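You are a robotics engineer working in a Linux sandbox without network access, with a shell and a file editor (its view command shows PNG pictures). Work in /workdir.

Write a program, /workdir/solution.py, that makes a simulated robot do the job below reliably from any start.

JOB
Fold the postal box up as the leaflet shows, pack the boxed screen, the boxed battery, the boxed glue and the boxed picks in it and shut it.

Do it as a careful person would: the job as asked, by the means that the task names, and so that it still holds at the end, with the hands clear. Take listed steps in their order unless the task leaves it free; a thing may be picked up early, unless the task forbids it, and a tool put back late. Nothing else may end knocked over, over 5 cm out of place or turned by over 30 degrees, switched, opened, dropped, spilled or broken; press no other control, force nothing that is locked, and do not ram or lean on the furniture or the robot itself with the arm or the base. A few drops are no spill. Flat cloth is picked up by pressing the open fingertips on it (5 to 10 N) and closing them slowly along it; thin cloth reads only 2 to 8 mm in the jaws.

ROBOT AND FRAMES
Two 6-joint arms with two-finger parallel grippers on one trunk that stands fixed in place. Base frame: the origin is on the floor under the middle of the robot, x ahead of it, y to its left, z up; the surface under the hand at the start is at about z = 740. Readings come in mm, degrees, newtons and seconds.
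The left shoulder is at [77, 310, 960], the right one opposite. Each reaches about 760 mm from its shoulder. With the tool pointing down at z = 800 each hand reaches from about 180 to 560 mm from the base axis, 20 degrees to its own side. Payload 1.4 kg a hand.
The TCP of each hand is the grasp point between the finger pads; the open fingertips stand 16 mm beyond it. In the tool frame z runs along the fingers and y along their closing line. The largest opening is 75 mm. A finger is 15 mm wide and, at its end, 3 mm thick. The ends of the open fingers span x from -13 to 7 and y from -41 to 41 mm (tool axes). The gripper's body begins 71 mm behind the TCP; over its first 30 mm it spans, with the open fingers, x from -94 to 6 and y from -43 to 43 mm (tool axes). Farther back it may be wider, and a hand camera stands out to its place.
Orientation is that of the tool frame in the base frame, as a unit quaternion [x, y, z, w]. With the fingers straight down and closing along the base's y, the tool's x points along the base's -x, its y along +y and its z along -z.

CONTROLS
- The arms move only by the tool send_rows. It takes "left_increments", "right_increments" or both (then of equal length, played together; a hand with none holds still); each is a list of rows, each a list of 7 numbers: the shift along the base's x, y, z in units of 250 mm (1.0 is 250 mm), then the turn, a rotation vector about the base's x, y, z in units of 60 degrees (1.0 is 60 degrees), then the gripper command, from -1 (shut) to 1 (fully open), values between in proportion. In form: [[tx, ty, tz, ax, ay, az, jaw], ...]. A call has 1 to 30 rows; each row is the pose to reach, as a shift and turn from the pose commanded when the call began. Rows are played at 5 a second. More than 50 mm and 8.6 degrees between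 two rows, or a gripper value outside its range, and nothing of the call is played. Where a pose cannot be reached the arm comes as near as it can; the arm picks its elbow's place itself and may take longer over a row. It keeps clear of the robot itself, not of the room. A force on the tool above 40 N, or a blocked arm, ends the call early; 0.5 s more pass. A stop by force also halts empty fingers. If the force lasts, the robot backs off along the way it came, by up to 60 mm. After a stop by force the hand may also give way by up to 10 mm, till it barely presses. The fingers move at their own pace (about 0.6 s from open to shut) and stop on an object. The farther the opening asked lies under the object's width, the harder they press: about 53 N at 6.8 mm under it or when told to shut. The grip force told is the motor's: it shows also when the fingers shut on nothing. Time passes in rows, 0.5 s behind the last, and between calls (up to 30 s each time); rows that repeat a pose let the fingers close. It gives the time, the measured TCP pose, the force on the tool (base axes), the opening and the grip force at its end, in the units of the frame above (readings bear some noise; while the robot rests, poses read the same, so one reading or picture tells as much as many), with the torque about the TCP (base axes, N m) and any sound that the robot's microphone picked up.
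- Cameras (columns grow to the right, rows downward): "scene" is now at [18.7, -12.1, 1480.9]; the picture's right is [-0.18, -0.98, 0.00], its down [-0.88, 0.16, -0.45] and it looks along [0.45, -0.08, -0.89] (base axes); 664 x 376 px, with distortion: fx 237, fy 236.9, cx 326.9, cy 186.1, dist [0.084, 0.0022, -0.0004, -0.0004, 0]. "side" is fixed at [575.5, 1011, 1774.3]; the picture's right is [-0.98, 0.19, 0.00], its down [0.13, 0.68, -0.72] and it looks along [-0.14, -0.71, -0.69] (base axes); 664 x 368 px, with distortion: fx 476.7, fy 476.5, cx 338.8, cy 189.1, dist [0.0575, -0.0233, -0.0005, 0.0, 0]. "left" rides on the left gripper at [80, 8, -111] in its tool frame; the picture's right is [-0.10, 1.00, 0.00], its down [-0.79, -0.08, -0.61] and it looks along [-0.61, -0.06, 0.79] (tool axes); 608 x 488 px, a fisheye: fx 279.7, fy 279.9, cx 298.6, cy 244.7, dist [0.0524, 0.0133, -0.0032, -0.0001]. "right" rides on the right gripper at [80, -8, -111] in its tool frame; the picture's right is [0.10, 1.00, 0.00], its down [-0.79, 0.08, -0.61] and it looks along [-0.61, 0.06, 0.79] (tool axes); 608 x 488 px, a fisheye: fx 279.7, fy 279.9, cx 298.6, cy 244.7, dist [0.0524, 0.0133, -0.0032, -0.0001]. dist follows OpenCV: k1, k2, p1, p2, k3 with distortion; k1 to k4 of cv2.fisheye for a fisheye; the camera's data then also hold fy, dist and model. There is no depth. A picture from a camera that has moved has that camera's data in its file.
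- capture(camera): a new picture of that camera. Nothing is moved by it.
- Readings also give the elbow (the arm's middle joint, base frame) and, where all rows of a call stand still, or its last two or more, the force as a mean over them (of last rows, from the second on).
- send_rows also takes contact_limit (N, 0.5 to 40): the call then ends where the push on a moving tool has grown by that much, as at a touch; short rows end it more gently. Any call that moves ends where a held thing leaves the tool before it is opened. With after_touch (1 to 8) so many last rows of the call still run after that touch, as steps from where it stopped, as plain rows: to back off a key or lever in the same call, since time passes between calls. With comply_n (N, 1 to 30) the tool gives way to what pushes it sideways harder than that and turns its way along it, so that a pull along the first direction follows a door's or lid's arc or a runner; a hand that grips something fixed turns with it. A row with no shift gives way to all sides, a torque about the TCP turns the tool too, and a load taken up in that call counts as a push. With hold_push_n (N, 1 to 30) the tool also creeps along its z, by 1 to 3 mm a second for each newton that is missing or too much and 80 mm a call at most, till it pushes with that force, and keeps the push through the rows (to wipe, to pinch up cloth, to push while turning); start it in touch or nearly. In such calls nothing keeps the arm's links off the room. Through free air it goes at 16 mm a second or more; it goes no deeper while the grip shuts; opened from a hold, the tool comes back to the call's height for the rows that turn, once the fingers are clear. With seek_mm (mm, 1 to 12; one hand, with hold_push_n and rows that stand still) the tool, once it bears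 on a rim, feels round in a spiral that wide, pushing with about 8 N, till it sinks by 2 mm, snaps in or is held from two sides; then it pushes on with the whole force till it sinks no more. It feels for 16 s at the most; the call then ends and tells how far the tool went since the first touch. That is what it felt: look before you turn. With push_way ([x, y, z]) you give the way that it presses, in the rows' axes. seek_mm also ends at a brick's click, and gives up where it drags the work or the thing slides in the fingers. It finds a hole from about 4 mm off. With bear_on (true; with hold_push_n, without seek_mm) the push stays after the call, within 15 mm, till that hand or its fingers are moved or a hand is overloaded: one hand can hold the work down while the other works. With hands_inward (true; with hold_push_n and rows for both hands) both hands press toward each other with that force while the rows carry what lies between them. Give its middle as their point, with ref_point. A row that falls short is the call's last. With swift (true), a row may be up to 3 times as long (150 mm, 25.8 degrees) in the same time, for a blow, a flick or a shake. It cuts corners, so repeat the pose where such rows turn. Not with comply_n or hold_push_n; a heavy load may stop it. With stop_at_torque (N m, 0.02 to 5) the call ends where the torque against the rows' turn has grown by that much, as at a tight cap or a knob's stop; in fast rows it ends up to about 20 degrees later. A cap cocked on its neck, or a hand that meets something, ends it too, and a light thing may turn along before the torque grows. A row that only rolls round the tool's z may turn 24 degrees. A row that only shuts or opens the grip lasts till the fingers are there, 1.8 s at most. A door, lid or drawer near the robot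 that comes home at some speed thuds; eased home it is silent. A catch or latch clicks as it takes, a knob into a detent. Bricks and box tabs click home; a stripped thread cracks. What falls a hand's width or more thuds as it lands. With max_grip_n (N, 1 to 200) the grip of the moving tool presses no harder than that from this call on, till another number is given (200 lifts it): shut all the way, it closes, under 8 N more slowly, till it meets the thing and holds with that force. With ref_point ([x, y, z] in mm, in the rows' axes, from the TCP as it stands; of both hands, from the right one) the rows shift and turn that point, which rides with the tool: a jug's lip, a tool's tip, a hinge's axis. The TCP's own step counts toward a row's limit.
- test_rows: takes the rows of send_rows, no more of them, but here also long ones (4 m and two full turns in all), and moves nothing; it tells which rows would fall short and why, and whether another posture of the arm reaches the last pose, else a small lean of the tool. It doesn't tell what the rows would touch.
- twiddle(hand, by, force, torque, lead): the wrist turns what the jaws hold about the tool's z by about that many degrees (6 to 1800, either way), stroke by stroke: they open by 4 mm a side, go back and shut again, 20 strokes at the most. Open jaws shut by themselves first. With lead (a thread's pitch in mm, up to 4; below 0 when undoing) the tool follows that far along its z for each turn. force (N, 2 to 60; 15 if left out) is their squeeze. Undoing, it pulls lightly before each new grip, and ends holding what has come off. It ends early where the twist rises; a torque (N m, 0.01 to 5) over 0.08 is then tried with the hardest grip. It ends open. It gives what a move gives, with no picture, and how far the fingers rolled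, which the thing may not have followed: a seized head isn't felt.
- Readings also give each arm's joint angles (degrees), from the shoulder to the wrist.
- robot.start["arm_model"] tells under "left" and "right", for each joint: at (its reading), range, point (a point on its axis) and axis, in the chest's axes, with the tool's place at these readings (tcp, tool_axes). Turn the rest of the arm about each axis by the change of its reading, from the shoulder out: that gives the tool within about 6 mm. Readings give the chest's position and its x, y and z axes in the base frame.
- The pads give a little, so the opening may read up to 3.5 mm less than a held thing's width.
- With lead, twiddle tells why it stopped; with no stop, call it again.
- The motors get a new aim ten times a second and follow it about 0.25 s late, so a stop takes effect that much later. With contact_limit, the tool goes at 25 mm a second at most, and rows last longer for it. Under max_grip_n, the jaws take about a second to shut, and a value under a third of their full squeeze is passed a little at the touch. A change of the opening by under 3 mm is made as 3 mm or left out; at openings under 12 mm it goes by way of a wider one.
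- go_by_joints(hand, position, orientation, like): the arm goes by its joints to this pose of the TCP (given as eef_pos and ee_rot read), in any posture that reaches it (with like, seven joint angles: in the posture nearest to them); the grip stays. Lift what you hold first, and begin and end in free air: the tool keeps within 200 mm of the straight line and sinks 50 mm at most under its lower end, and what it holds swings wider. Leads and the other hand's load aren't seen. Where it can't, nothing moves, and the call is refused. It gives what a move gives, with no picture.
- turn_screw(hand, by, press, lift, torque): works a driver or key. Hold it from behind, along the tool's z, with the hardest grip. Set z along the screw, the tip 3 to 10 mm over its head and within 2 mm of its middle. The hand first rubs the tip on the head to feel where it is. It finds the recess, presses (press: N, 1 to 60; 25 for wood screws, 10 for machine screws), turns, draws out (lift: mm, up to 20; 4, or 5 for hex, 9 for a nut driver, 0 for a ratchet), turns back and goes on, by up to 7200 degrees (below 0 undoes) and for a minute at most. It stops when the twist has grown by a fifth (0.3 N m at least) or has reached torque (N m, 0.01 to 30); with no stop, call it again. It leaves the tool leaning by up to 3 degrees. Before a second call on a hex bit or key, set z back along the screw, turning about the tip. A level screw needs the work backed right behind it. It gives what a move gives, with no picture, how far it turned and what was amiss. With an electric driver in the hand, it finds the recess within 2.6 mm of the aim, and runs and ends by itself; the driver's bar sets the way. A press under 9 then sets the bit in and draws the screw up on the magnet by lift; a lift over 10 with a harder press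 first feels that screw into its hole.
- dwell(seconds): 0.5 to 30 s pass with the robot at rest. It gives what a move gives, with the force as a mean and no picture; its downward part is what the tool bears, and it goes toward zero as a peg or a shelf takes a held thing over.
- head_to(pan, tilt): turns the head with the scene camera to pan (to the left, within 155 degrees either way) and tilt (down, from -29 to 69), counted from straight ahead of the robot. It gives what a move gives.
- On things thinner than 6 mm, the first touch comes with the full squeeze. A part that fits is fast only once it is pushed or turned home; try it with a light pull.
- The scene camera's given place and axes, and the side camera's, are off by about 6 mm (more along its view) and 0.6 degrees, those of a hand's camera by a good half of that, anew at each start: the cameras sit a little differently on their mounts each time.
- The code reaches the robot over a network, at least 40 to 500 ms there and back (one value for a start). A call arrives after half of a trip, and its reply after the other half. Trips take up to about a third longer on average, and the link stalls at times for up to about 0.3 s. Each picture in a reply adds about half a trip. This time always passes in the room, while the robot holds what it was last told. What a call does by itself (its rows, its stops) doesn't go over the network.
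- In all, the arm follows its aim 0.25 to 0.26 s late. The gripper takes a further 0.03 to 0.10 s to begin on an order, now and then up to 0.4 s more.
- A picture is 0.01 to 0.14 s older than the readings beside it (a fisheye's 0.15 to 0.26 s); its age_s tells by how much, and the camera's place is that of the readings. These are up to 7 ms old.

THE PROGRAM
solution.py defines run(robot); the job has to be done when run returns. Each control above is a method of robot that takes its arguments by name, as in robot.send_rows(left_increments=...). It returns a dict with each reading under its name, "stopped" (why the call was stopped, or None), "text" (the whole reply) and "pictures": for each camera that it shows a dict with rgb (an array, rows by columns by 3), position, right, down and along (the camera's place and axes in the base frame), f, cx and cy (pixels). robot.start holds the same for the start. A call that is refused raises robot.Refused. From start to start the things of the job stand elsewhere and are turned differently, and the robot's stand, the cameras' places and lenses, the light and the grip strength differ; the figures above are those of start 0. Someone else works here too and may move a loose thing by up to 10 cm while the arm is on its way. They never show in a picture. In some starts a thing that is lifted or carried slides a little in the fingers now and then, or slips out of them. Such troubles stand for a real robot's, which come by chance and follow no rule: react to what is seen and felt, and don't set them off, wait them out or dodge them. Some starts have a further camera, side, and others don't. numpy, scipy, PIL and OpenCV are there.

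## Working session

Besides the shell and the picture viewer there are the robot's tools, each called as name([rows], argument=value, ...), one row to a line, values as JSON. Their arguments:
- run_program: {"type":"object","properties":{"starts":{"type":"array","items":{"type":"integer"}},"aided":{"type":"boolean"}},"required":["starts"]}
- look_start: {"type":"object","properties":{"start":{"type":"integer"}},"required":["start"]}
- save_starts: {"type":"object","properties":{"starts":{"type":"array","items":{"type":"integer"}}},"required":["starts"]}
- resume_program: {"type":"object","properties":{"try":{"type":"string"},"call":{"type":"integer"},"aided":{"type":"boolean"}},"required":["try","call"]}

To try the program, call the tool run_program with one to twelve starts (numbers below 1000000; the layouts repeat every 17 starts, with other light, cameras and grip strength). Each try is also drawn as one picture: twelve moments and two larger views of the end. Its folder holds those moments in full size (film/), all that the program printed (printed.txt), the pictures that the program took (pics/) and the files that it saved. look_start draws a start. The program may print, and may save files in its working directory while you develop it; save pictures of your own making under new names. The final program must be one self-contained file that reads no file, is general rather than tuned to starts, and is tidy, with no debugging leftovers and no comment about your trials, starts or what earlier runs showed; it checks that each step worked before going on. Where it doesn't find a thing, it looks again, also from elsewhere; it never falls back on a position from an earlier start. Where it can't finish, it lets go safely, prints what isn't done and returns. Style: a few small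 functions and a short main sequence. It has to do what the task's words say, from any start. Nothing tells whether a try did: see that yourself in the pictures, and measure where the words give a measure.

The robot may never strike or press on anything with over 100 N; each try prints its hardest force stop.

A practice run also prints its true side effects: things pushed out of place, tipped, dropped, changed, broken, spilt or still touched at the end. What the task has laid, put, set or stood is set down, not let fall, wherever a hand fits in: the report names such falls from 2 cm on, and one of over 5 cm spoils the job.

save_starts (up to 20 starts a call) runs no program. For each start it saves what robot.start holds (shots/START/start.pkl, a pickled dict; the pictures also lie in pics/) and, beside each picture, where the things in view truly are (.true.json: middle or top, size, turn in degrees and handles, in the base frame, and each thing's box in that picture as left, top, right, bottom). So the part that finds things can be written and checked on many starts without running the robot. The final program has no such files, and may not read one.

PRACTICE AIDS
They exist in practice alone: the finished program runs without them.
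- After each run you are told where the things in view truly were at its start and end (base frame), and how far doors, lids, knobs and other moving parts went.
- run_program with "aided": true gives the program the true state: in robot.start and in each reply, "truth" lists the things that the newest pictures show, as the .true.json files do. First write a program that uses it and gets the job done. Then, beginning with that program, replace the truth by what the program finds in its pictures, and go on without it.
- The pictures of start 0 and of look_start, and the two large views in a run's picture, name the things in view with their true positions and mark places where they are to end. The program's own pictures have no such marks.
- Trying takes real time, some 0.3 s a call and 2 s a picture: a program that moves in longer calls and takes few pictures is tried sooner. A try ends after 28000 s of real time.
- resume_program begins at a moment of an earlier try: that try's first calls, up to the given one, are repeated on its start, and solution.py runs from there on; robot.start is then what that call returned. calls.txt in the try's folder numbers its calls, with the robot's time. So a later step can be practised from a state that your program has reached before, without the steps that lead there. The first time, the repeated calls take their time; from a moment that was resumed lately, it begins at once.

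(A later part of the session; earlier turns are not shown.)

View /tmp/a.png

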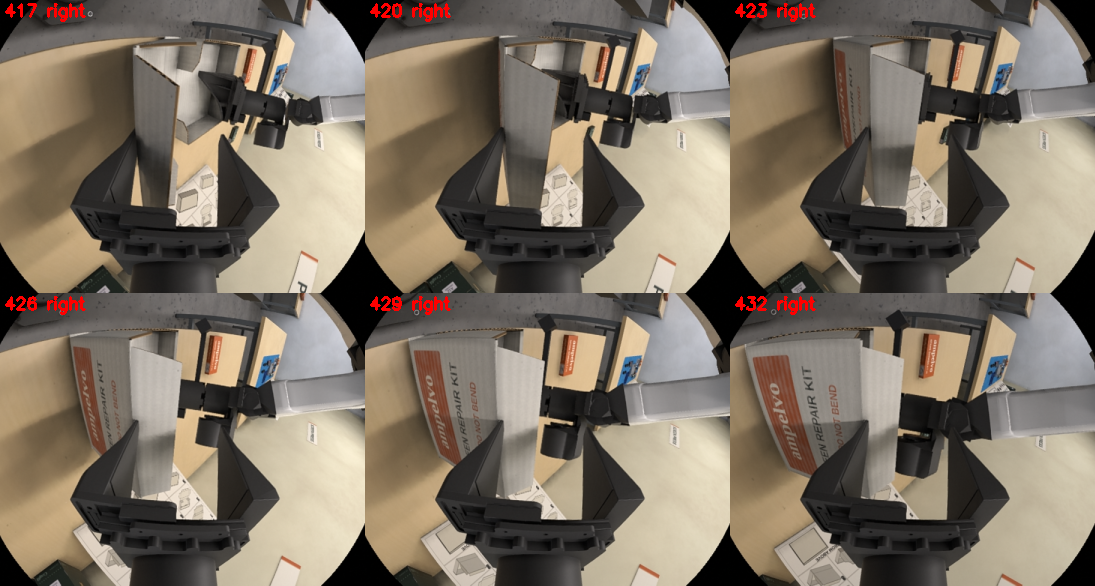

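```bash
cd /workdir/dev; wc -l p_*.py; cat p_kin.py p_arm.py
```

```text
  259 p_arm.py
  163 p_blank.py
  137 p_box.py
   70 p_item.py
  431 p_job.py
  102 p_kin.py
   35 p_main.py
  237 p_pack.py
   80 p_see.py
 1514 total
import collections
import contextlib
import copy
import functools
import itertools
import re

import numpy as np
import cv2
from scipy.optimize import least_squares
from scipy.spatial.transform import Rotation

# ---------------------------------------------------------------- geometry

X, Y, Z = np.eye(3)
DOWN = np.diag([-1.0, 1.0, -1.0])
HANDS = ('left', 'right')
TABLE = 740.0


def vec(*a):
    return np.array(a, float)


def unit(v):
    return v / np.linalg.norm(v)


def sin(a):
    return np.sin(np.radians(a))


def cos(a):
    return np.cos(np.radians(a))


def angle(y, x):
    return np.degrees(np.arctan2(y, x))


def wrap(a):
    return (a + 180) % 360 - 180


def rot(v):
    """Rotation matrix of a rotation vector in degrees."""
    return cv2.Rodrigues(np.radians(np.asarray(v, float)))[0]


def rotvec(R):
    return Rotation.from_matrix(R).as_rotvec(degrees=True)


class Chain:
    """Forward and inverse kinematics of one arm, from the robot's own arm model."""
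    JOINTS = [0, 1, 3, 4, 5, 6]
    HOME = vec(0, 0, 90, 90, 90, 0)

    def __init__(self, start, hand):
        m = start['arm_model'][hand]
        C, o = np.array(start['chest axes']).T, np.array(start['chest position'])
        self.at = np.array(m['at'])[self.JOINTS]
        self.limits = np.array(m['range'])[self.JOINTS]
        self.points = np.array(m['point'])[self.JOINTS] @ C.T + o
        self.axes = np.array([unit(C @ m['axis'][j]) for j in self.JOINTS])
        self.tcp = C @ m['tcp'] + o
        self.tool = rot(rotvec(C @ np.array(m['tool_axes']).T))
        self.tcp, self.tool, self.points, self.axes = self.forward(self.HOME)
        self.at = self.HOME

    def forward(self, q):
        R, t, points, axes = np.eye(3), np.zeros(3), [], []
        for a, c, d in zip(self.axes, self.points, q - self.at):
            points.append(R @ c + t)
            axes.append(R @ a)
            Q = rot(a * d)
            t, R = t + R @ (c - Q @ c), R @ Q
        return R @ self.tcp + t, R @ self.tool, np.array(points), np.array(axes)

    def inverse(self, p, R):
        """Joint angles of the elbow-up posture, or None out of reach."""
        base, shoulder, elbow, wrist, bend = self.points[:5]
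        knot = vec(wrist[0], wrist[1], bend[2])
        w = p + R @ self.tool.T @ (knot - self.tcp) - base
        azimuth = angle(w[1], w[0])
        R = rot(-Z * azimuth) @ R
        pitch = angle(-R[2, 2], R[0, 2])
        side = np.degrees(np.arcsin(np.clip(R[1, 2], -1, 1)))
        rest = (rot(Y * (pitch - 90)) @ rot(X * side) @ DOWN).T @ R
        link = wrist[2] - bend[2]
        r = np.hypot(w[0], w[1]) - link * cos(pitch) - (shoulder - base)[0]
        z = w[2] + link * sin(pitch) - (shoulder - base)[2]
        upper, fore = (elbow - shoulder)[2], np.hypot(*(wrist - elbow)[[0, 2]])
        c = (r * r + z * z - upper ** 2 - fore ** 2) / (2 * upper * fore)
        if abs(c) > 0.985:
            return None
        knee = np.degrees(np.arccos(c))
        lift = angle(r, z) - angle(fore * sin(knee), upper + fore * c)
        knee += angle(*(wrist - elbow)[[2, 0]])
        signs = np.sign([self.axes[0, 2], 1, 1, 1, self.axes[4, 0], -self.axes[5, 2]])
        turn = vec(azimuth, lift, knee - 90, pitch - lift - knee, side, angle(rest[1, 0], rest[0, 0]))
        return self.HOME + signs * turn


# ---------------------------------------------------------------- the arms

TIP = vec(0, 0, 16)
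WRIST = vec(-44, 0, -166.3)
NEAREST = vec(229, -np.inf, -np.inf)


class Halt(Exception):
    """The job can't go on."""


class Slipped(Halt):
    """What the hand held is gone."""


class Arm:
    """One arm. Its poses are those of the fingertips, with the arm's estimated errors taken out."""
    # joint zeros (6), give under the arm's weight (4), camera shift (3) and turn (3), base shift (3) and tilt (2)
    PRIOR = np.r_[np.zeros(6), 0.05, 0.05, 0.5, 0.58, np.zeros(10), -1]
    SPREAD = np.r_[[2.0] * 6, 0.02, 0.02, 0.15, 0.15, [3.0] * 3, [0.35] * 3, [6.0] * 3, 1, 1]
    STIFFNESS = vec(200, 320, 250, 15, 15, 10)

    def __init__(self, start, hand):
        self.hand, self.side = hand, 1 if hand == 'left' else -1
        self.chain = Chain(start, hand)
        self.errors = self.PRIOR.copy()
        self.opening = 75.0
        self.read(start)
        self.aim, self.adrift = self.motors, False

    def read(self, reply):
        h = self.hand
        self.motors = np.array(reply[h + '_eef_pos']), Rotation.from_quat(reply[h + '_ee_rot']).as_matrix()
        self.joints = np.array(reply[h + '_joint angles'])[Chain.JOINTS]
        self.force = np.array(reply[h + '_contact_force'])
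        self.width = reply[h + '_width']

    def weight_torques(self, q):
        p, R, points, axes = self.chain.forward(q)
        wrist = p + R @ WRIST
        masses = [(1, (points[1] + points[2]) / 2, 1.4), (2, (points[2] + points[3]) / 2, 1.0),
                  (3, (points[3] + wrist) / 2, 0.45), (4, wrist + 20 * R[:, 2], 0.4), (5, wrist + 80 * R[:, 2], 0.7)]
        lever = [sum(m * (c - points[j]) for k, c, m in masses if k >= j) for j in range(6)]
        return (np.cross(lever, -0.00981 * Z) * axes).sum(1)

    def joint_errors(self, q, errors):
        return errors[:6] + np.r_[0, errors[6:10], 0] * self.weight_torques(q)

    def mounting(self, errors):
        """How the arm's base truly stands: a turn and a shift."""
        T, base = rot([errors[19], errors[20], 0]), self.chain.points[0]
        return T, base - T @ base + errors[16:19]

    def true_pose(self, motors, q, errors=None):
        errors = self.errors if errors is None else errors
        p0, R0 = self.chain.forward(q)[:2]
        p1, R1 = self.chain.forward(q + self.joint_errors(q, errors))[:2]
        R, (T, t) = R1 @ R0.T @ motors[1], self.mounting(errors)
        return T @ (motors[0] + p1 - p0 + R @ TIP) + t, T @ R

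    @property
    def pose(self):
        return self.true_pose(self.motors, self.joints)

    @property
    def goal(self):
        """The pose last asked for."""
        q = self.chain.inverse(*self.aim)
        return self.true_pose(self.aim, self.joints if q is None else q)

    def joints_for(self, p, R):
        T, t = self.mounting(self.errors)
        q = self.chain.inverse(T.T @ (p - R @ TIP - t), T.T @ R)
        return None if q is None else q - self.joint_errors(q, self.errors)

    def margin(self, p, R):
        """Degrees that the pose leaves to the nearest joint limit or a straight elbow; negative if out of reach."""
        q, (low, high) = self.joints_for(p, R), self.chain.limits.T
        return -99.0 if q is None else min(*(q - low), *(high - q), 0.35 * (q[2] - 22))

    def bearing(self, p):
        return angle(*(p - self.chain.points[0])[1::-1])

    def eased(self, p, R):
        """The turn R, leaned away from the arm's base as little as it takes to leave the joints some room."""
        axis = unit(np.cross(p - self.chain.points[0], Z))
        return max((rot(axis * lean) @ R for lean in range(0, 58, 3)), key=lambda Q: min(self.margin(p, Q), 7))

    def motor_pose(self, p, R):
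        if self.margin(p, R) < 0.3:
            raise Halt(f'the {self.hand} hand cannot reach {np.round(p)}')
        p, R = self.chain.forward(self.joints_for(p, R))[:2]
        return np.maximum(p, NEAREST), R

    def pressing(self, p, R, force, at=None):
        """The pose to ask for so that the soft joints press with a force at a pose."""
        at = p if at is None else at
        q = self.chain.inverse(*self.motor_pose(p, R))
        points, axes = self.chain.forward(q)[2:]
        give = np.degrees(1 / self.STIFFNESS) + np.r_[0, self.errors[6:10], 0]
        q = q + give * (np.cross((at - points) / 1000, force) * axes).sum(1)
        return self.true_pose(self.chain.forward(q)[:2], q)

    def rows(self, poses):
        rows, (p0, R0) = [], self.aim
        for p, R, opening in poses:
            p, R = self.motor_pose(p, R)
            rows.append([float(v) for v in np.r_[(p - p0) / 250, rotvec(R @ R0.T) / 60, np.clip(opening / 37.5 - 1, -1, 1)]])
        return rows


def blend(a, b, t):
    return a[0] + (b[0] - a[0]) * t, rot(rotvec(b[1] @ a[1].T) * t) @ a[1]


def spaced(ways, step):
    """The arms' ways in even steps that keep pace with each other."""
    tracks = {arm: [] for arm in ways}
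    at = {arm: (*arm.goal, arm.opening) for arm in ways}
    for k in range(max(map(len, ways.values()))):
        to = {arm: (*way[min(k, len(way) - 1)], at[arm][2]) for arm, way in ways.items()}
        turns = {a: np.linalg.norm(rotvec(to[a][1] @ at[a][1].T)) for a in ways}
        n = max(max(np.linalg.norm(to[a][0] - at[a][0]) / step, turns[a] / min(7.5, step)) for a in ways)
        for t in np.linspace(0, 1, max(1, int(np.ceil(n))) + 1)[1:]:
            for arm in ways:
                tracks[arm].append((*blend(at[arm], to[arm], t), at[arm][2] + (to[arm][2] - at[arm][2]) * t))
        at = to
    return tracks


class Rig:
    """Both arms and the cameras."""

    def __init__(self, robot):
        self.robot = robot
        self.left, self.right = self.arms = [Arm(robot.start, h) for h in HANDS]
        self.scene_errors, self.clicks = np.zeros(6), 0

    def take(self, reply):
        self.clicks += str(reply.get('heard')).count('click')
        for arm in self.arms:
            arm.read(reply)
        return reply

    def move(self, ways, step=35.0, rest=0, carrying=False, **options):
        """Lead each arm in ways through its list of (place, turn[, opening]); return why it stopped early, if so."""
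        while True:
            goals = {arm: [arm.goal] for arm in self.arms}
            tracks = {arm: t + t[-1:] * rest for arm, t in spaced(ways, step).items()}
            total = len(tracks[next(iter(ways))])
            size = int(np.ceil(total / np.ceil(total / 30)))
            for k in range(0, total, size):
                stopped = self.play({arm: t[k:k + size] for arm, t in tracks.items()}, options)
                if stopped:
                    break
            if not stopped or carrying or 'left the tool' not in stopped:
                return stopped
            row = min(k + int(re.search(r'\d+', stopped)[0]), total - 1)
            ways, rest = goals | {arm: t[row:] for arm, t in tracks.items()}, 0

    def follow(self, ways, **options):
        stopped = self.move(ways, **options)
        if stopped:
            raise (Slipped if 'left the tool' in stopped else Halt)(stopped)

    def travel(self, arm, to, height=110, exact=True, **options):
        """Up from where the hand is, across and down to a pose; the hand turns the way its joints allow."""
        ends = [(vec(p[0], p[1], max(p[2], TABLE + height)), R) for p, R in (arm.pose, to[:2])]
        first, last = ((p, arm.eased(p, R)) for p, R in ends)
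        q = [arm.chain.inverse(*arm.motor_pose(*pose)) for pose in (first, last)]
        between = [(blend(first, last, t)[0], arm.chain.forward(q[0] + (q[1] - q[0]) * t)[1]) for t in (1 / 3, 2 / 3)]
        across = [(p, arm.eased(p, R)) for p, R in between] if np.abs(q[1] - q[0]).max() > 50 else []
        way = [(*first, arm.opening), *across, (*last, *to[2:])]
        self.follow({arm: way + [to] * exact}, **options)

    def play(self, tracks, options):
        rows = {arm.hand + '_increments': arm.rows(t) for arm, t in tracks.items()}
        reply = self.take(self.robot.send_rows(**rows, **options))
        short = any('out of reach' in key for key in reply)
        for arm in self.arms:
            if arm in tracks:
                arm.opening = tracks[arm][-1][2]
            if reply['stopped'] or short:
                arm.aim, arm.adrift = arm.motors, True
            elif arm in tracks:
                arm.aim = arm.motor_pose(*tracks[arm][-1][:2])
        if short:
            raise Halt('an arm is in the way of the robot itself')
        return reply['stopped']

    def anchor(self, arm):
        """After a stop the pose that the robot holds as commanded is only roughly known: set it anew, in free air."""
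        if arm.adrift:
            p, R = arm.aim
            self.take(self.robot.go_by_joints(hand=arm.hand, position=p.tolist(), like=np.insert(arm.joints, 2, 0).tolist(),
                                              orientation=Rotation.from_matrix(R).as_quat().tolist()))
            arm.adrift = False

    def look(self, arm=None):
        name = arm.hand if arm else 'scene'
        return View(self.robot.capture(camera=name)['pictures'][name], self, arm)


# ---------------------------------------------------------------- the cameras

class View:
    """A picture with its camera's place."""

    def __init__(self, picture, rig, arm):
        self.data, self.rgb, self.arm = picture, picture['rgb'], arm
        self.given = np.array(picture['position']), np.array([picture[k] for k in ('right', 'down', 'along')]).T
        if arm:
            self.motors, self.joints, self.width = arm.motors, arm.joints, arm.width
        self.place, self.axes = self.camera(arm.errors if arm else rig.scene_errors)

    def camera(self, errors):
        place, axes = self.given
        if not self.arm:
            return place + errors[:3], rot(errors[3:]) @ axes
        p0, R0 = self.motors
        p, R = self.arm.true_pose(self.motors, self.joints, errors)
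        return p + R @ (R0.T @ (place - p0) - TIP + errors[10:13]), R @ rot(errors[13:16]) @ R0.T @ axes

    def project(self, points, camera=None):
        place, axes = camera or (self.place, self.axes)
        x, y, z = np.moveaxis((points - place) @ axes, -1, 0)
        c, k = self.data, self.data['dist']
        if c['model'] == 'fisheye':
            r = np.hypot(x, y) + 1e-9
            t = np.arctan2(r, z)
            s = t * np.polyval([k[3], k[2], k[1], k[0], 1], t * t) / r
            u, v = x * s, y * s
        else:
            x, y = x / z, y / z
            r2 = x * x + y * y
            s = np.polyval([k[4], k[1], k[0], 1], r2)
            u = x * s + 2 * k[2] * x * y + k[3] * (r2 + 2 * x * x)
            v = y * s + 2 * k[3] * x * y + k[2] * (r2 + 2 * y * y)
        return np.stack([c['cx'] + c['f'] * u, c['cy'] + c['fy'] * v], -1)

    def blue(self):
        """The blue channel, in which card stands out most, with the robot's dark hands blanked out."""
        rgb = self.rgb.astype(np.float32)
        blue = cv2.GaussianBlur(rgb[..., 2], (0, 0), 0.7)
        light = cv2.GaussianBlur(rgb.max(2), (0, 0), 1.5)
        dark = cv2.morphologyEx((light < 0.42 * np.percentile(light, 90)).astype(np.uint8), cv2.MORPH_OPEN, np.ones((7, 7)))
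        blue[cv2.dilate(dark, np.ones((9, 9))) > 0] = np.nan
        return blue

    def sample(self, image, points):
        uv = self.project(points).astype(np.float32)
        return cv2.remap(image, uv[..., 0], uv[..., 1], cv2.INTER_LINEAR)

    def from_above(self, x, y, z):
        """The picture laid onto the level plane z, with rows along x and columns along y."""
        return self.sample(self.rgb, np.stack(np.broadcast_arrays(x[:, None], y[None], z), -1)).astype(np.float32)
```

```bash
cd /workdir/dev; cat p_job.py
```

```text
# ---------------------------------------------------------------- working on the box

Step = collections.namedtuple('Step', 'p R opening force at', defaults=(0.0, None, None))
SIDES = {'far ': 1, 'near ': -1}
LOCKED = dict(front=90, top=94, inner=85)
# a point of the crease, the panel's length, the hand's turn, the angle to bend it to, the one it keeps, the spot to hold
Fold = collections.namedtuple('Fold', 'at length R bend rest held')
FOLDS = {'far side': Fold(vec(101.3, -40, 0), 48.7, tool(90, 28, 90), 161, 88, (-40, 68)),
         'near side': Fold(vec(-101.3, -40, 0), 48.7, tool(90, 10, 90), 161, 88, (10, 68)),
         'far wing': Fold(vec(97, 225, 0), 41, tool(-90, 15, -90), 160, 88, (-30, 143)),
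         'near wing': Fold(vec(-97, 225, 0), 41, tool(-90, 15, -90), 160, 88, (-30, 143)),
         'flap': Fold(vec(0, 283, 0), 41, tool(0, 15, 0), 98, 50, (-30, 143))}


def low_corner(R):
    """From the middle of the fingertips to their lowest corner."""
    return R[:, 0] * np.interp(R[2, 0], (-0.1, 0.1), (6, -5))


def way_at(slope):
    """The way along a panel that has risen from the lid's flat place by an angle."""
    return vec(0, cos(slope), sin(slope))


def astride(upper, lower, on_upper=(0, 0), on_lower=(0, 0), u=-20):
    """A step with the two fingertips at given v and z, and with the forces that they press with."""
    upper, lower, on_upper, on_lower = vec(u, *upper), vec(u, *lower), vec(0, *on_upper), vec(0, *on_lower)
    span, share = upper - lower, (np.linalg.norm(on_upper) + 0.01) / (np.linalg.norm([on_upper, on_lower], axis=1).sum() + 0.02)
    R = tool(0, angle(span[2], abs(span[1])), 90 * np.sign(span[1]))
    return Step(lower + span / 2, R, np.linalg.norm(span), on_upper + on_lower, lower + share * span)


def at_rear(lean, press=0.0, push=0.0, off=0.0):
    """A step with one fingertip pressing on the lid and the other pushing on the back wall."""
    lower = vec(84 + off, 35)
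    return astride(lower + 75 * vec(-cos(lean), sin(lean)), lower, (0, -press), (-push, 0))


class Job:
    """The two arms at the box: one works on the side of its front wall, the other on the side of its lid."""

    def __init__(self, rig, spot):
        self.rig, self.box = rig, Box(spot)
        self.front, self.back = rig.arms[::self.box.side]
        self.front.end, self.back.end = -1, 1
        self.home = vec(393, 28 * self.box.side, 90 * (1 + self.box.side))
        self.overbend = dict.fromkeys(FOLDS, 0.0)

    def way(self, arm, steps):
        """Steps in the box's frame as poses to ask for, with the give under each step's force made up for."""
        way = []
        for s in steps:
            p, R = self.box.pose(s.p, s.R)
            if s.force is not None:
                p, R = arm.pressing(p, R, self.box.axes @ s.force, None if s.at is None else self.box.at(s.at))
            way.append((p, R, s.opening))
        return way

    def go(self, arm, *steps, **options):
        self.rig.follow({arm: self.way(arm, steps)}, **options)

    def together(self, *pairs, **options):
        """Both hands through pairs of steps, the front hand's first."""
        self.rig.follow({arm: self.way(arm, steps) for arm, steps in zip((self.front, self.back), zip(*pairs))}, **options)

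    def tip(self, arm):
        return self.box.local(arm.pose[0])

    def travel(self, arm, to, height=110, **options):
        self.rig.travel(arm, self.way(arm, [to])[0], height, **options)

    @property
    def headroom(self):
        return max(110, self.box.on('flap', (0, 324, 0))[2] + 30)

    def other(self, arm):
        return self.back if arm is self.front else self.front

    def clear(self, arm):
        """Take a hand out of the other's way."""
        height, (_, v, z) = self.headroom if arm is self.back else 110, self.tip(arm)
        if v * arm.end < 270 or z < height:
            self.travel(arm, Step(vec(0, 280 * arm.end, max(height + 8, 150)), tool(0, 10)), height, exact=False)
        self.rig.anchor(arm)

    def park(self, arm):
        self.rig.travel(arm, parked(arm), self.headroom)
        self.rig.anchor(arm)

    def back_off(self):
        """Let go of whatever the hands hold and draw them back along their fingers."""
        for arm in self.rig.arms:
            with contextlib.suppress(Halt):
                p, R = arm.pose
                self.rig.move({arm: [(p, R, min(arm.width + 15, 75))] * 4 + [(p - 45 * R[:, 2], R)]}, step=10)
        for arm in self.rig.arms:
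            with contextlib.suppress(Halt):
                self.rig.anchor(arm)
                self.park(arm)

    def hold(self, arm, u, v, force=25, z=CARD, lean=35):
        """Press the box onto the table, leaning away from the other hand; return the step without the force."""
        p, R = vec(u, v, z), tool(0, lean, -90 * arm.end)
        self.clear(self.other(arm))
        self.travel(arm, Step(p + 20 * Z, R))
        self.go(arm, Step(p, R), Step(p, R, 0, force * (0.2 * Y * (z > CARD) - Z)), step=8, rest=1)
        return Step(p, R)

    @contextlib.contextmanager
    def holding(self, arm, *where, **how):
        held = self.hold(arm, *where, **how)
        yield
        self.clear(self.other(arm))
        self.go(arm, held, held._replace(p=held.p + 20 * Z), step=8)

    def adopt(self, box):
        self.box = self.box.changed((box.origin - self.box.origin) * [1, 1, 0], Z * (box.turn - self.box.turn), box.angles)

    def see(self, arm, *choices):
        """Take the box's place and shape from a hand's picture; return the picture if the box was made out."""
        view = self.rig.look(arm)
        box, share = perceive(view, self.box, choices)
        report(self, view, box, share, choices)
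        if share > 0.55:
            self.adopt(box)
            return view

    def find(self):
        """Look for the box with the head."""
        for arm in self.rig.arms:
            self.park(arm)
        view = self.rig.look()
        box, share = register(view, search(view, self.box, range(-40, 41, 4))[1], (), (5, 3, 2))
        report(self, view, box, share, ())
        self.adopt(box)

    def look(self, arm, v, *choices, across=False):
        """Look at the box from above v, and for it elsewhere if it is not there; return its creases' angles."""
        where = (vec(0, v - 20 * arm.end, 175), tool(-90 * arm.end)) if across else (vec(-15, v, 175), tool(0))
        for shift in (0, 0, 25):
            self.clear(self.other(arm))
            self.travel(arm, Step(where[0] + shift * arm.end * Y, where[1]), exact=False, rest=2)
            if self.see(arm, *choices):
                return self.box.angles
            self.find()
        raise Halt('the postal box cannot be made out')

    def pinch_up(self, arm, pivot, out, reach, R, rolls=(19, 33)):
        """Raise a flat panel: one finger stands at pivot, the other grips the panel's edge, and the hand rolls."""
        def step(roll, span, opening, force=None):
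            T = rot(np.cross(out, Z) * roll)
            return Step(pivot + T @ (out * span / 2 - low_corner(R)), T @ R, opening, force, pivot + out * span * 0.35 * (roll < 0))

        span, flat = reach + 5, -3
        landed = step(flat, span, span)
        self.travel(arm, landed._replace(p=landed.p + 35 * Z))
        for roll, grip in zip(rolls, (14, 10)):
            self.go(arm, landed, step(flat, span, span, -22 * Z), step=8)
            note(self, arm, f'landed')
            self.go(arm, step(flat, span, 0, -22 * Z), rest=5, max_grip_n=grip)
            note(self, arm, f'closed')
            width = arm.width
            pivot = pivot + out * ((self.tip(arm) - step(flat, width, 0).p) @ out)
            self.go(arm, *[step(a, width, width - 8, -24 * Z) for a in (0, roll / 2, roll)], step=8)
            note(self, arm, f'roll {roll} w {width:.1f}')
            span, flat = width + 6, -1
            self.go(arm, *[step(a, span, span, -12 * Z) for a in (roll, roll, roll / 2, 0)], step=8)
            landed = step(flat, span, span)
        self.go(arm, landed, landed._replace(p=landed.p + 35 * Z), step=8)

    def push_over(self, arm, name, at, length, R, last):
        """Fold a panel past upright with the inner face of one open finger; at is a point of its crease."""
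        out = PANELS[name][1]
        R = rot(np.cross(out, Z) * -8) @ R

        def step(a, pushing=True, off=0):
            along, up = out * cos(a) + Z * sin(a), Z * cos(a) - out * sin(a)
            p = at + (Z - up) * CARD / 2 + out * off + (along * (length - 11) if a > 90 else along * length - Z * 11)
            p[2] = max(p[2], 1.5)
            force = up * np.interp(a, (60, 100), (4.2, 5.3)) - along * np.interp(a, (45, 70), (5, 0))
            force = force - Z * np.interp(a, (135, 144, 160) if 'side' in name else (165, 172, 185), (0, 8, 18))
            middle = p - low_corner(R) - R[:, 1] * np.sign(R[:, 1] @ out) * 37.5
            return Step(middle, R, 75, force if pushing else None, p)

        first = self.box.angles[name]
        self.travel(arm, step(first, False, 8), 70)
        self.go(arm, step(first, False), *map(step, np.r_[np.arange(first, last, 4), last]), step=8, rest=2)
        note(self, arm, 'pushed')
        back = [step(a, False) for a in np.linspace(last, last / 2 - 10, 6)]
        self.go(arm, *back, back[-1]._replace(p=back[-1].p + 50 * Z), step=12)

    def is_folded(self, name):
        """Whether a side wall, a wing or the flap has been folded far enough."""
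        fold, choices = FOLDS[name], shapes({name: range(0, 101, 2)})
        if 'side' in name:
            ears = tuple(ear for ear in PANELS if PANELS[ear][0] == name)
            choices = shapes({name: range(0, 41, 2), ears: [0]}) + shapes({name: range(60, 101, 2), ears: range(-48, 1, 8)})
        arm, v = (self.front, -60) if 'side' in name else (self.back, 240)
        return self.look(arm, v, choices, across=name != 'flap')[name] > fold.rest - 5

    def fold(self, name):
        """Lift a panel's edge off the table and bend it over so far that it springs back to its place."""
        fold, out = FOLDS[name], PANELS[name][1]
        arm = self.front if 'side' in name else self.back
        if self.box.angles[name] < 35:
            self.pinch_up(arm, fold.at - 12.5 * out + CARD * Z, out, fold.length + 12.5, fold.R)
            self.box.angles[name] = 14
            self.is_folded(name)
        else:
            self.overbend[name] += min(fold.rest - self.box.angles[name], 8)
        with self.holding(self.other(arm), *fold.held):
            self.push_over(arm, name, fold.at, fold.length, fold.R, min(fold.bend + self.overbend[name], 172))
        self.box.angles.update({ear: -40 for ear in PANELS if PANELS[ear][0] == name}, **{name: fold.rest})

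    def turn_ear(self, arm, side, ear):
        """Take an ear by its faces from above and turn it inward, well past its place."""
        name, wall, s = side + ear, side + 'side', SIDES[side]

        def step(a, opening, turned=None, upright=89):
            p = self.box.changed(angles={name: a, wall: upright}).on(name, (s * 125, arm.end * (PANELS[name][2] + 46), 1.5))
            return Step(p, tool(arm.end * s * ((a if turned is None else turned) - 90)), opening)

        first = max(self.box.angles[name], -22)
        reached = lambda s: arm.margin(*self.box.pose(s.p, s.R)) > 2
        turned = next((a for a in np.arange(max(first, -15), 90) if reached(step(first, 0, a))), 0)
        start = next((a for a in np.arange(turned, 90) if reached(step(a - 5, 0, a))), 0)
        self.travel(arm, step(first, 66, turned, self.box.angles[wall]), 80)
        self.go(arm, step(start - 5, 14, start), step=6)
        self.go(arm, step(start - 5, 0, start), rest=2, max_grip_n=15)
        note(self, arm, 'gripped')
        for part in ((start, 90), (90, 160)):
            self.go(arm, *[step(a, 0) for a in np.linspace(*part, 8)], step=10, rest=2)
            note(self, arm, f'turned {part[1]}')
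        back = step(88, 24)
        self.go(arm, *[step(a, 0) for a in np.linspace(160, 95, 6)], back, back, back._replace(p=back.p + 50 * Z))

    def ears_are_in(self, ear):
        arm = self.front if 'front' in ear else self.back
        angles = self.look(arm, 60 * arm.end, *(shapes({side + ear: range(-60, 111, 2)}) for side in SIDES), across=True)
        return all(angles[side + ear] > 68 for side in SIDES)

    def turn_ears(self, ear):
        arm = self.front if 'front' in ear else self.back
        with self.holding(self.other(arm), -15, -70 * arm.end):
            for side in SIDES:
                if self.box.angles[side + ear] <= 68:
                    self.turn_ear(arm, side, ear)
                    self.box.angles[side + ear] = 85

    def roll_front(self, u=-15):
        """Raise the front wall and fold its top and the inner wall over with one finger while the other backs it."""
        arm = self.front

        def step(front, over, under, force, squeeze=0):
            top = np.interp(over, (15, 60, 100, 130), (5, 35, 68, 84))
            reach = np.interp(over, (130, 150), (15, 24))
            p = self.box.changed(angles=dict(front=front, top=top, inner=over - top)).on('inner', (u, -136 - reach, -under))
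            lean = np.interp(over, (100, 130, 165), (45, 30, 0))
            R, opening = tool(0, lean, 90), 45 if over < 70 else (p[1] + 82.8) / cos(lean) + np.interp(over, (70, 130, 150), (14, 3, 0))
            return Step(p - R[:, 1] * opening / 2, R, opening - squeeze, force)

        first = self.box.angles['front']
        start = step(first, 5, 14, None)
        self.travel(arm, start._replace(p=start.p - 40 * Y), 70)
        raising = [step(a, 16, np.interp(a, (45, 70), (6, 2)), 4 * vec(0, sin(a + 16), cos(a + 16))) for a in np.linspace(first, 90, 8)]
        self.go(arm, start, *raising, step=10, rest=2)
        note(self, arm, 'raised')
        for total in ((25, 35, 45, 55, 60, 70, 80), (90, 100, 110, 120), (125, 130, 135, 140, 150)):
            down = [step(90, a, np.interp(a, (40, 90), (2, 0)),
                         vec(0, np.interp(a, (25, 50, 80, 130, 150), (7, 5, 1, 2, 3)), -np.interp(a, (25, 60, 100, 130, 150), (5, 10, 14, 12, 5)))) for a in total]
            self.go(arm, *down, step=6, rest=2, max_grip_n=20)
            note(self, arm, f'down {total[-1]}')
        self.go(arm, Step(vec(u, -68.5, 10), tool(0), 29, vec(0, 3, -4)), step=4)
        clicks = self.rig.clicks
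        for grip, push in ((30, 14), (42, 20), (50, 26)):
            self.go(arm, Step(vec(u, -76, 12), tool(0), 0, vec(0, 3, 3)), step=3, rest=6, max_grip_n=grip)
            note(self, arm, f'squeezed {grip}')
            self.go(arm, *[Step(vec(u, -77, 10), tool(0), 0, vec(0, pull, -push)) for pull in (3, -6, 10, 0)], step=4, max_grip_n=push)
            note(self, arm, 'pushed')
            if self.rig.clicks >= clicks + 2:
                break
        free = Step(vec(u, -77, 12), tool(0), 30)
        self.go(arm, free._replace(opening=0), free, free, free._replace(p=vec(u, -77, 70)), step=10)
        note(self, arm, 'opened')
        ridge = Step(vec(u, -75.5, 51), tool(0))
        self.go(arm, ridge._replace(p=ridge.p + 15 * Z), rest=4, max_grip_n=40)
        self.go(arm, ridge, ridge._replace(force=-25 * Z), step=5, rest=2)
        note(self, arm, 'ridge')
        self.go(arm, ridge, ridge._replace(p=ridge.p + 15 * Z), step=5)
        note(self, arm, 'off')

    def scoop(self, arm, panel, edge, crease, bends, last, u=-20):
        """Slide one open finger under a raised edge and lift it until the wall at the floor stands at an angle."""
        R, inward = tool(0, 50, -90 * arm.end), -arm.end * Y
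        up, opening = R[:, 1] * np.sign(R[2, 1]), 75 if panel == 'lid' else 60

        def step(a, gap=0.0, bends=bends):
            bent = self.box.changed(angles={crease: a, **bends})
            slope = a + sum(bends.values())
            p = bent.on(panel, (u, edge - 12 * arm.end, -np.interp(slope, (10, 40), (6, 0)) - gap))
            arc = unit(p - vec(u, 81.3 * arm.end, 0))
            force = np.cross(arc, X) * arm.end * -0.27 / np.linalg.norm(p[1:] - [81.3 * arm.end, 0]) * 1000
            force = force - arc * np.interp(slope, (30, 60), (1.5, 0))
            return Step(vec(p[0], p[1], max(p[2], 1.2)) + up * opening / 2, R, opening, None if gap else force)

        first = self.box.angles[crease]
        under = step(first, 14, {name: self.box.angles[name] for name in bends})
        start = under._replace(p=under.p - 26 * inward)
        self.travel(arm, start._replace(p=start.p + 15 * Z), 130)
        self.go(arm, start, under._replace(force=1.5 * inward - Z), step=5, rest=1)
        note(self, arm, 'under')
        for part in ((first - 5, 25), (25, 50), (50, last)):
            self.go(arm, *map(step, np.linspace(*part, 8)), step=10, rest=2)
            note(self, arm, f'lifted {part[1]}')
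        back = [step(a, 3) for a in np.linspace(last, 35, 6)]
        self.go(arm, *back, back[-1]._replace(p=back[-1].p - 50 * inward), step=15)

    def front_is_up(self):
        bends = ('top', 'inner')
        choices = shapes({'front': [0, *range(30, 71, 2)], bends: range(0, 17, 4)})
        return self.look(self.front, -60, choices)['front'] > 29

    def raise_front(self):
        self.pinch_up(self.front, vec(0, -121, CARD), -Y, 61.5, tool(0, 20, 0), (30, 36))
        self.box.angles.update(top=4, inner=6)
        self.look(self.front, -60, shapes({('top', 'inner'): range(0, 17)}))
        with self.holding(self.back, -25, 28):
            self.scoop(self.front, 'inner', -182.5, 'front', dict(top=14, inner=6), 88)
        self.box.angles.update(front=49, top=6, inner=6)

    def front_is_locked(self):
        choices = shapes({'front': range(36, 91, 3), ('top', 'inner'): range(0, 71, 7)}) + [LOCKED]
        angles = self.look(self.front, -60, choices)
        return angles['front'] > 82 and angles['top'] + angles['inner'] > 165

    def lock_front(self):
        with self.holding(self.back, -25, 28):
            self.roll_front()
        self.box.angles.update({side + part: 90 for side in SIDES for part in ('side', 'front ear')}, **LOCKED)

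    def lid_slope(self):
        angles = self.look(self.front, 0, shapes({'back': range(0, 61, 2), 'lid': (0, 4, 8)}))
        return angles['back'] + angles['lid']

    def raise_back(self):
        self.look(self.back, 240)
        self.pinch_up(self.back, vec(0, 274, CARD), Y, 50, tool(0, 20, 0))
        self.box.angles['flap'] = 16
        self.look(self.back, 240, shapes({'flap': range(0, 41, 2)}))
        with self.holding(self.front, -25, 10, 15, lean=30):
            self.scoop(self.back, 'flap', 324, 'back', dict(lid=14, flap=max(self.box.angles['flap'], 10)), 91)
            self.box.angles.update(back=44, lid=4, flap=20)

    def lay_back(self):
        """Press the raised lid back onto the table, where its wings and flap can be folded."""
        def step(a, gap=0.0, force=None):
            p = self.box.changed(angles=dict(back=a, lid=0)).on('lid', (-20, 180, CARD + gap))
            return Step(p, tool(0, 10), 0, force)

        first = self.box.angles['back']
        with self.holding(self.front, -25, 10, 15, lean=30):
            self.travel(self.back, step(first, 25), 210)
            down = [step(a, 0, 2.5 * vec(0, sin(a), -cos(a))) for a in np.linspace(first, 0, 8)]
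            self.go(self.back, *down, step(0, 0, -12 * Z), step=10, rest=3)
            self.go(self.back, step(0), step(10), step(20, 20), step=10)
            self.box.angles.update(back=4, lid=0)

    def lid_step(self, slope, finger, gap=0.0, u=-20):
        """The lower (1) or upper (-1) open finger behind the lid at a slope. Past upright it slides toward the crease."""
        back = min(max(slope - 17, slope / 2), 90)
        R, reach = tool(0, np.interp(slope, (110, 140), (50, 32)), -90), np.interp(slope, (112, 138), (140, 65))
        p = self.box.changed(angles=dict(back=back, lid=slope - back)).on('lid', (u, 130 + reach, -np.interp(slope, (10, 40), (6, 0)) - gap))
        drag = np.interp(slope, (30, 60, 90, 115), (1, 0, 0, 0.8))
        force = (way_at(slope + 90) - drag * way_at(slope)) * 260 / (reach + np.interp(slope, (95, 110), (49, 0)))
        return Step(vec(p[0], p[1], max(p[2], 1.2)) + R[:, 1] * np.sign(R[2, 1]) * finger * 37.5, R, 75, None if gap else force, p)

    def lift_lid(self):
        arm = self.back
        self.look(arm, 240)
        under = self.lid_step(7, 1, 12)
        start = under._replace(p=under.p + 36 * Y)
        with self.holding(self.front, -25, 10, 15, lean=30):
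            self.travel(arm, start._replace(p=start.p + 15 * Z), 130)
            self.go(arm, start, under, step=5, rest=1)
            self.go(arm, *[self.lid_step(s, 1) for s in np.linspace(5, 110, 15)], step=10, rest=2)
            note(self, arm, 'lid up')
            back = [self.lid_step(s, 1, 3) for s in np.linspace(110, 42, 8)]
            self.go(arm, *back, back[-1]._replace(p=back[-1].p + vec(0, 50, 20)), step=15)
            self.box.angles.update(back=39, lid=5)

    def lower_lid(self):
        """Push the lid over till it is a third open, and stay on it with the other finger behind the back wall."""
        held, away = self.hold(self.front, -15, -66, 15, 48, 50), vec(-20, -135, 80)
        first = self.box.angles['back'] + self.box.angles['lid']
        start = self.lid_step(first, -1, 25)
        self.travel(self.back, start._replace(p=start.p + 30 * Y), self.headroom + 10)
        self.go(self.back, start, *[self.lid_step(s, -1) for s in np.linspace(first, 140, 24)], step=10, rest=2)
        self.go(self.back, at_rear(45, 4.5, 2), at_rear(45, 4.5), step=5, rest=2)
        self.go(self.front, held, held._replace(p=held.p + vec(0, -15, 12)), held._replace(p=away), Step(away + 70 * Z, held.R, 50), step=12, rest=2)
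        self.box.angles.update(back=90, lid=55)
        if not self.see(self.front, shapes({'lid': range(30, 81, 2)})):
            raise Halt('the lid has not come down')

    def tuck_flap(self):
        """One finger bends the flap in and draws it down behind the inner wall; the other keeps it at its distance."""
        v, z = self.box.on('flap', (0, 307, 0))[1:]
        self.go(self.front, *[astride((v + dv, z + dz), (v + dv - 22, z + dz - 60)) for dv, dz in ((-45, 25), (0, 15), (0, 0))], step=10, rest=2)
        self.together((astride((-69, 110), (-91, 50), (1.5, -1.5)), at_rear(44, 1.5, 1.5)),
                      (astride((-65, 100), (-88, 40), (2.5, -1)), at_rear(42, 1.5, 2.5)),
                      (astride((-59.5, 95), (-82.8, 37), (3.5, -1), (3, 0)), at_rear(38, 1.5, 6)),
                      (astride((-60.5, 84), (-82.8, 34), (3.5, -1), (3, -1)), at_rear(33, 1.5, 6)),
                      (astride((-62.5, 70), (-82.8, 31), (3.5, -1), (3, -1)), at_rear(28, 2, 6)),
                      (astride((-65.5, 54), (-82.8, 28), (3.5, -2), (3, -1)), at_rear(22, 3, 6)), step=7, rest=2)
        note(self, self.front, 'tucked')
        free = astride((-85, 58), (-100, 32))
        self.together((free, at_rear(16, 6)), step=4, rest=2)
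        top = at_rear(12, off=5)
        self.go(self.back, at_rear(10, 12, off=5), step=4, rest=4)
        self.together((free._replace(p=free.p - 20 * Y), top), (free._replace(p=free.p + vec(0, -50, 70)), top._replace(p=top.p + 70 * Z)), step=10)

    def is_shut(self):
        choices = shapes({'back': range(30, 70, 3), 'lid': range(0, 60, 5), 'flap': [50]}) + shapes({'back': [88], 'lid': range(70, 99, 2), 'flap': [85]})
        angles = self.look(self.front, -40, choices)
        return angles['back'] + angles['lid'] > 176

    def shut(self):
        self.lower_lid()
        self.tuck_flap()
        self.box.angles.update(back=88, lid=94, flap=85)
```

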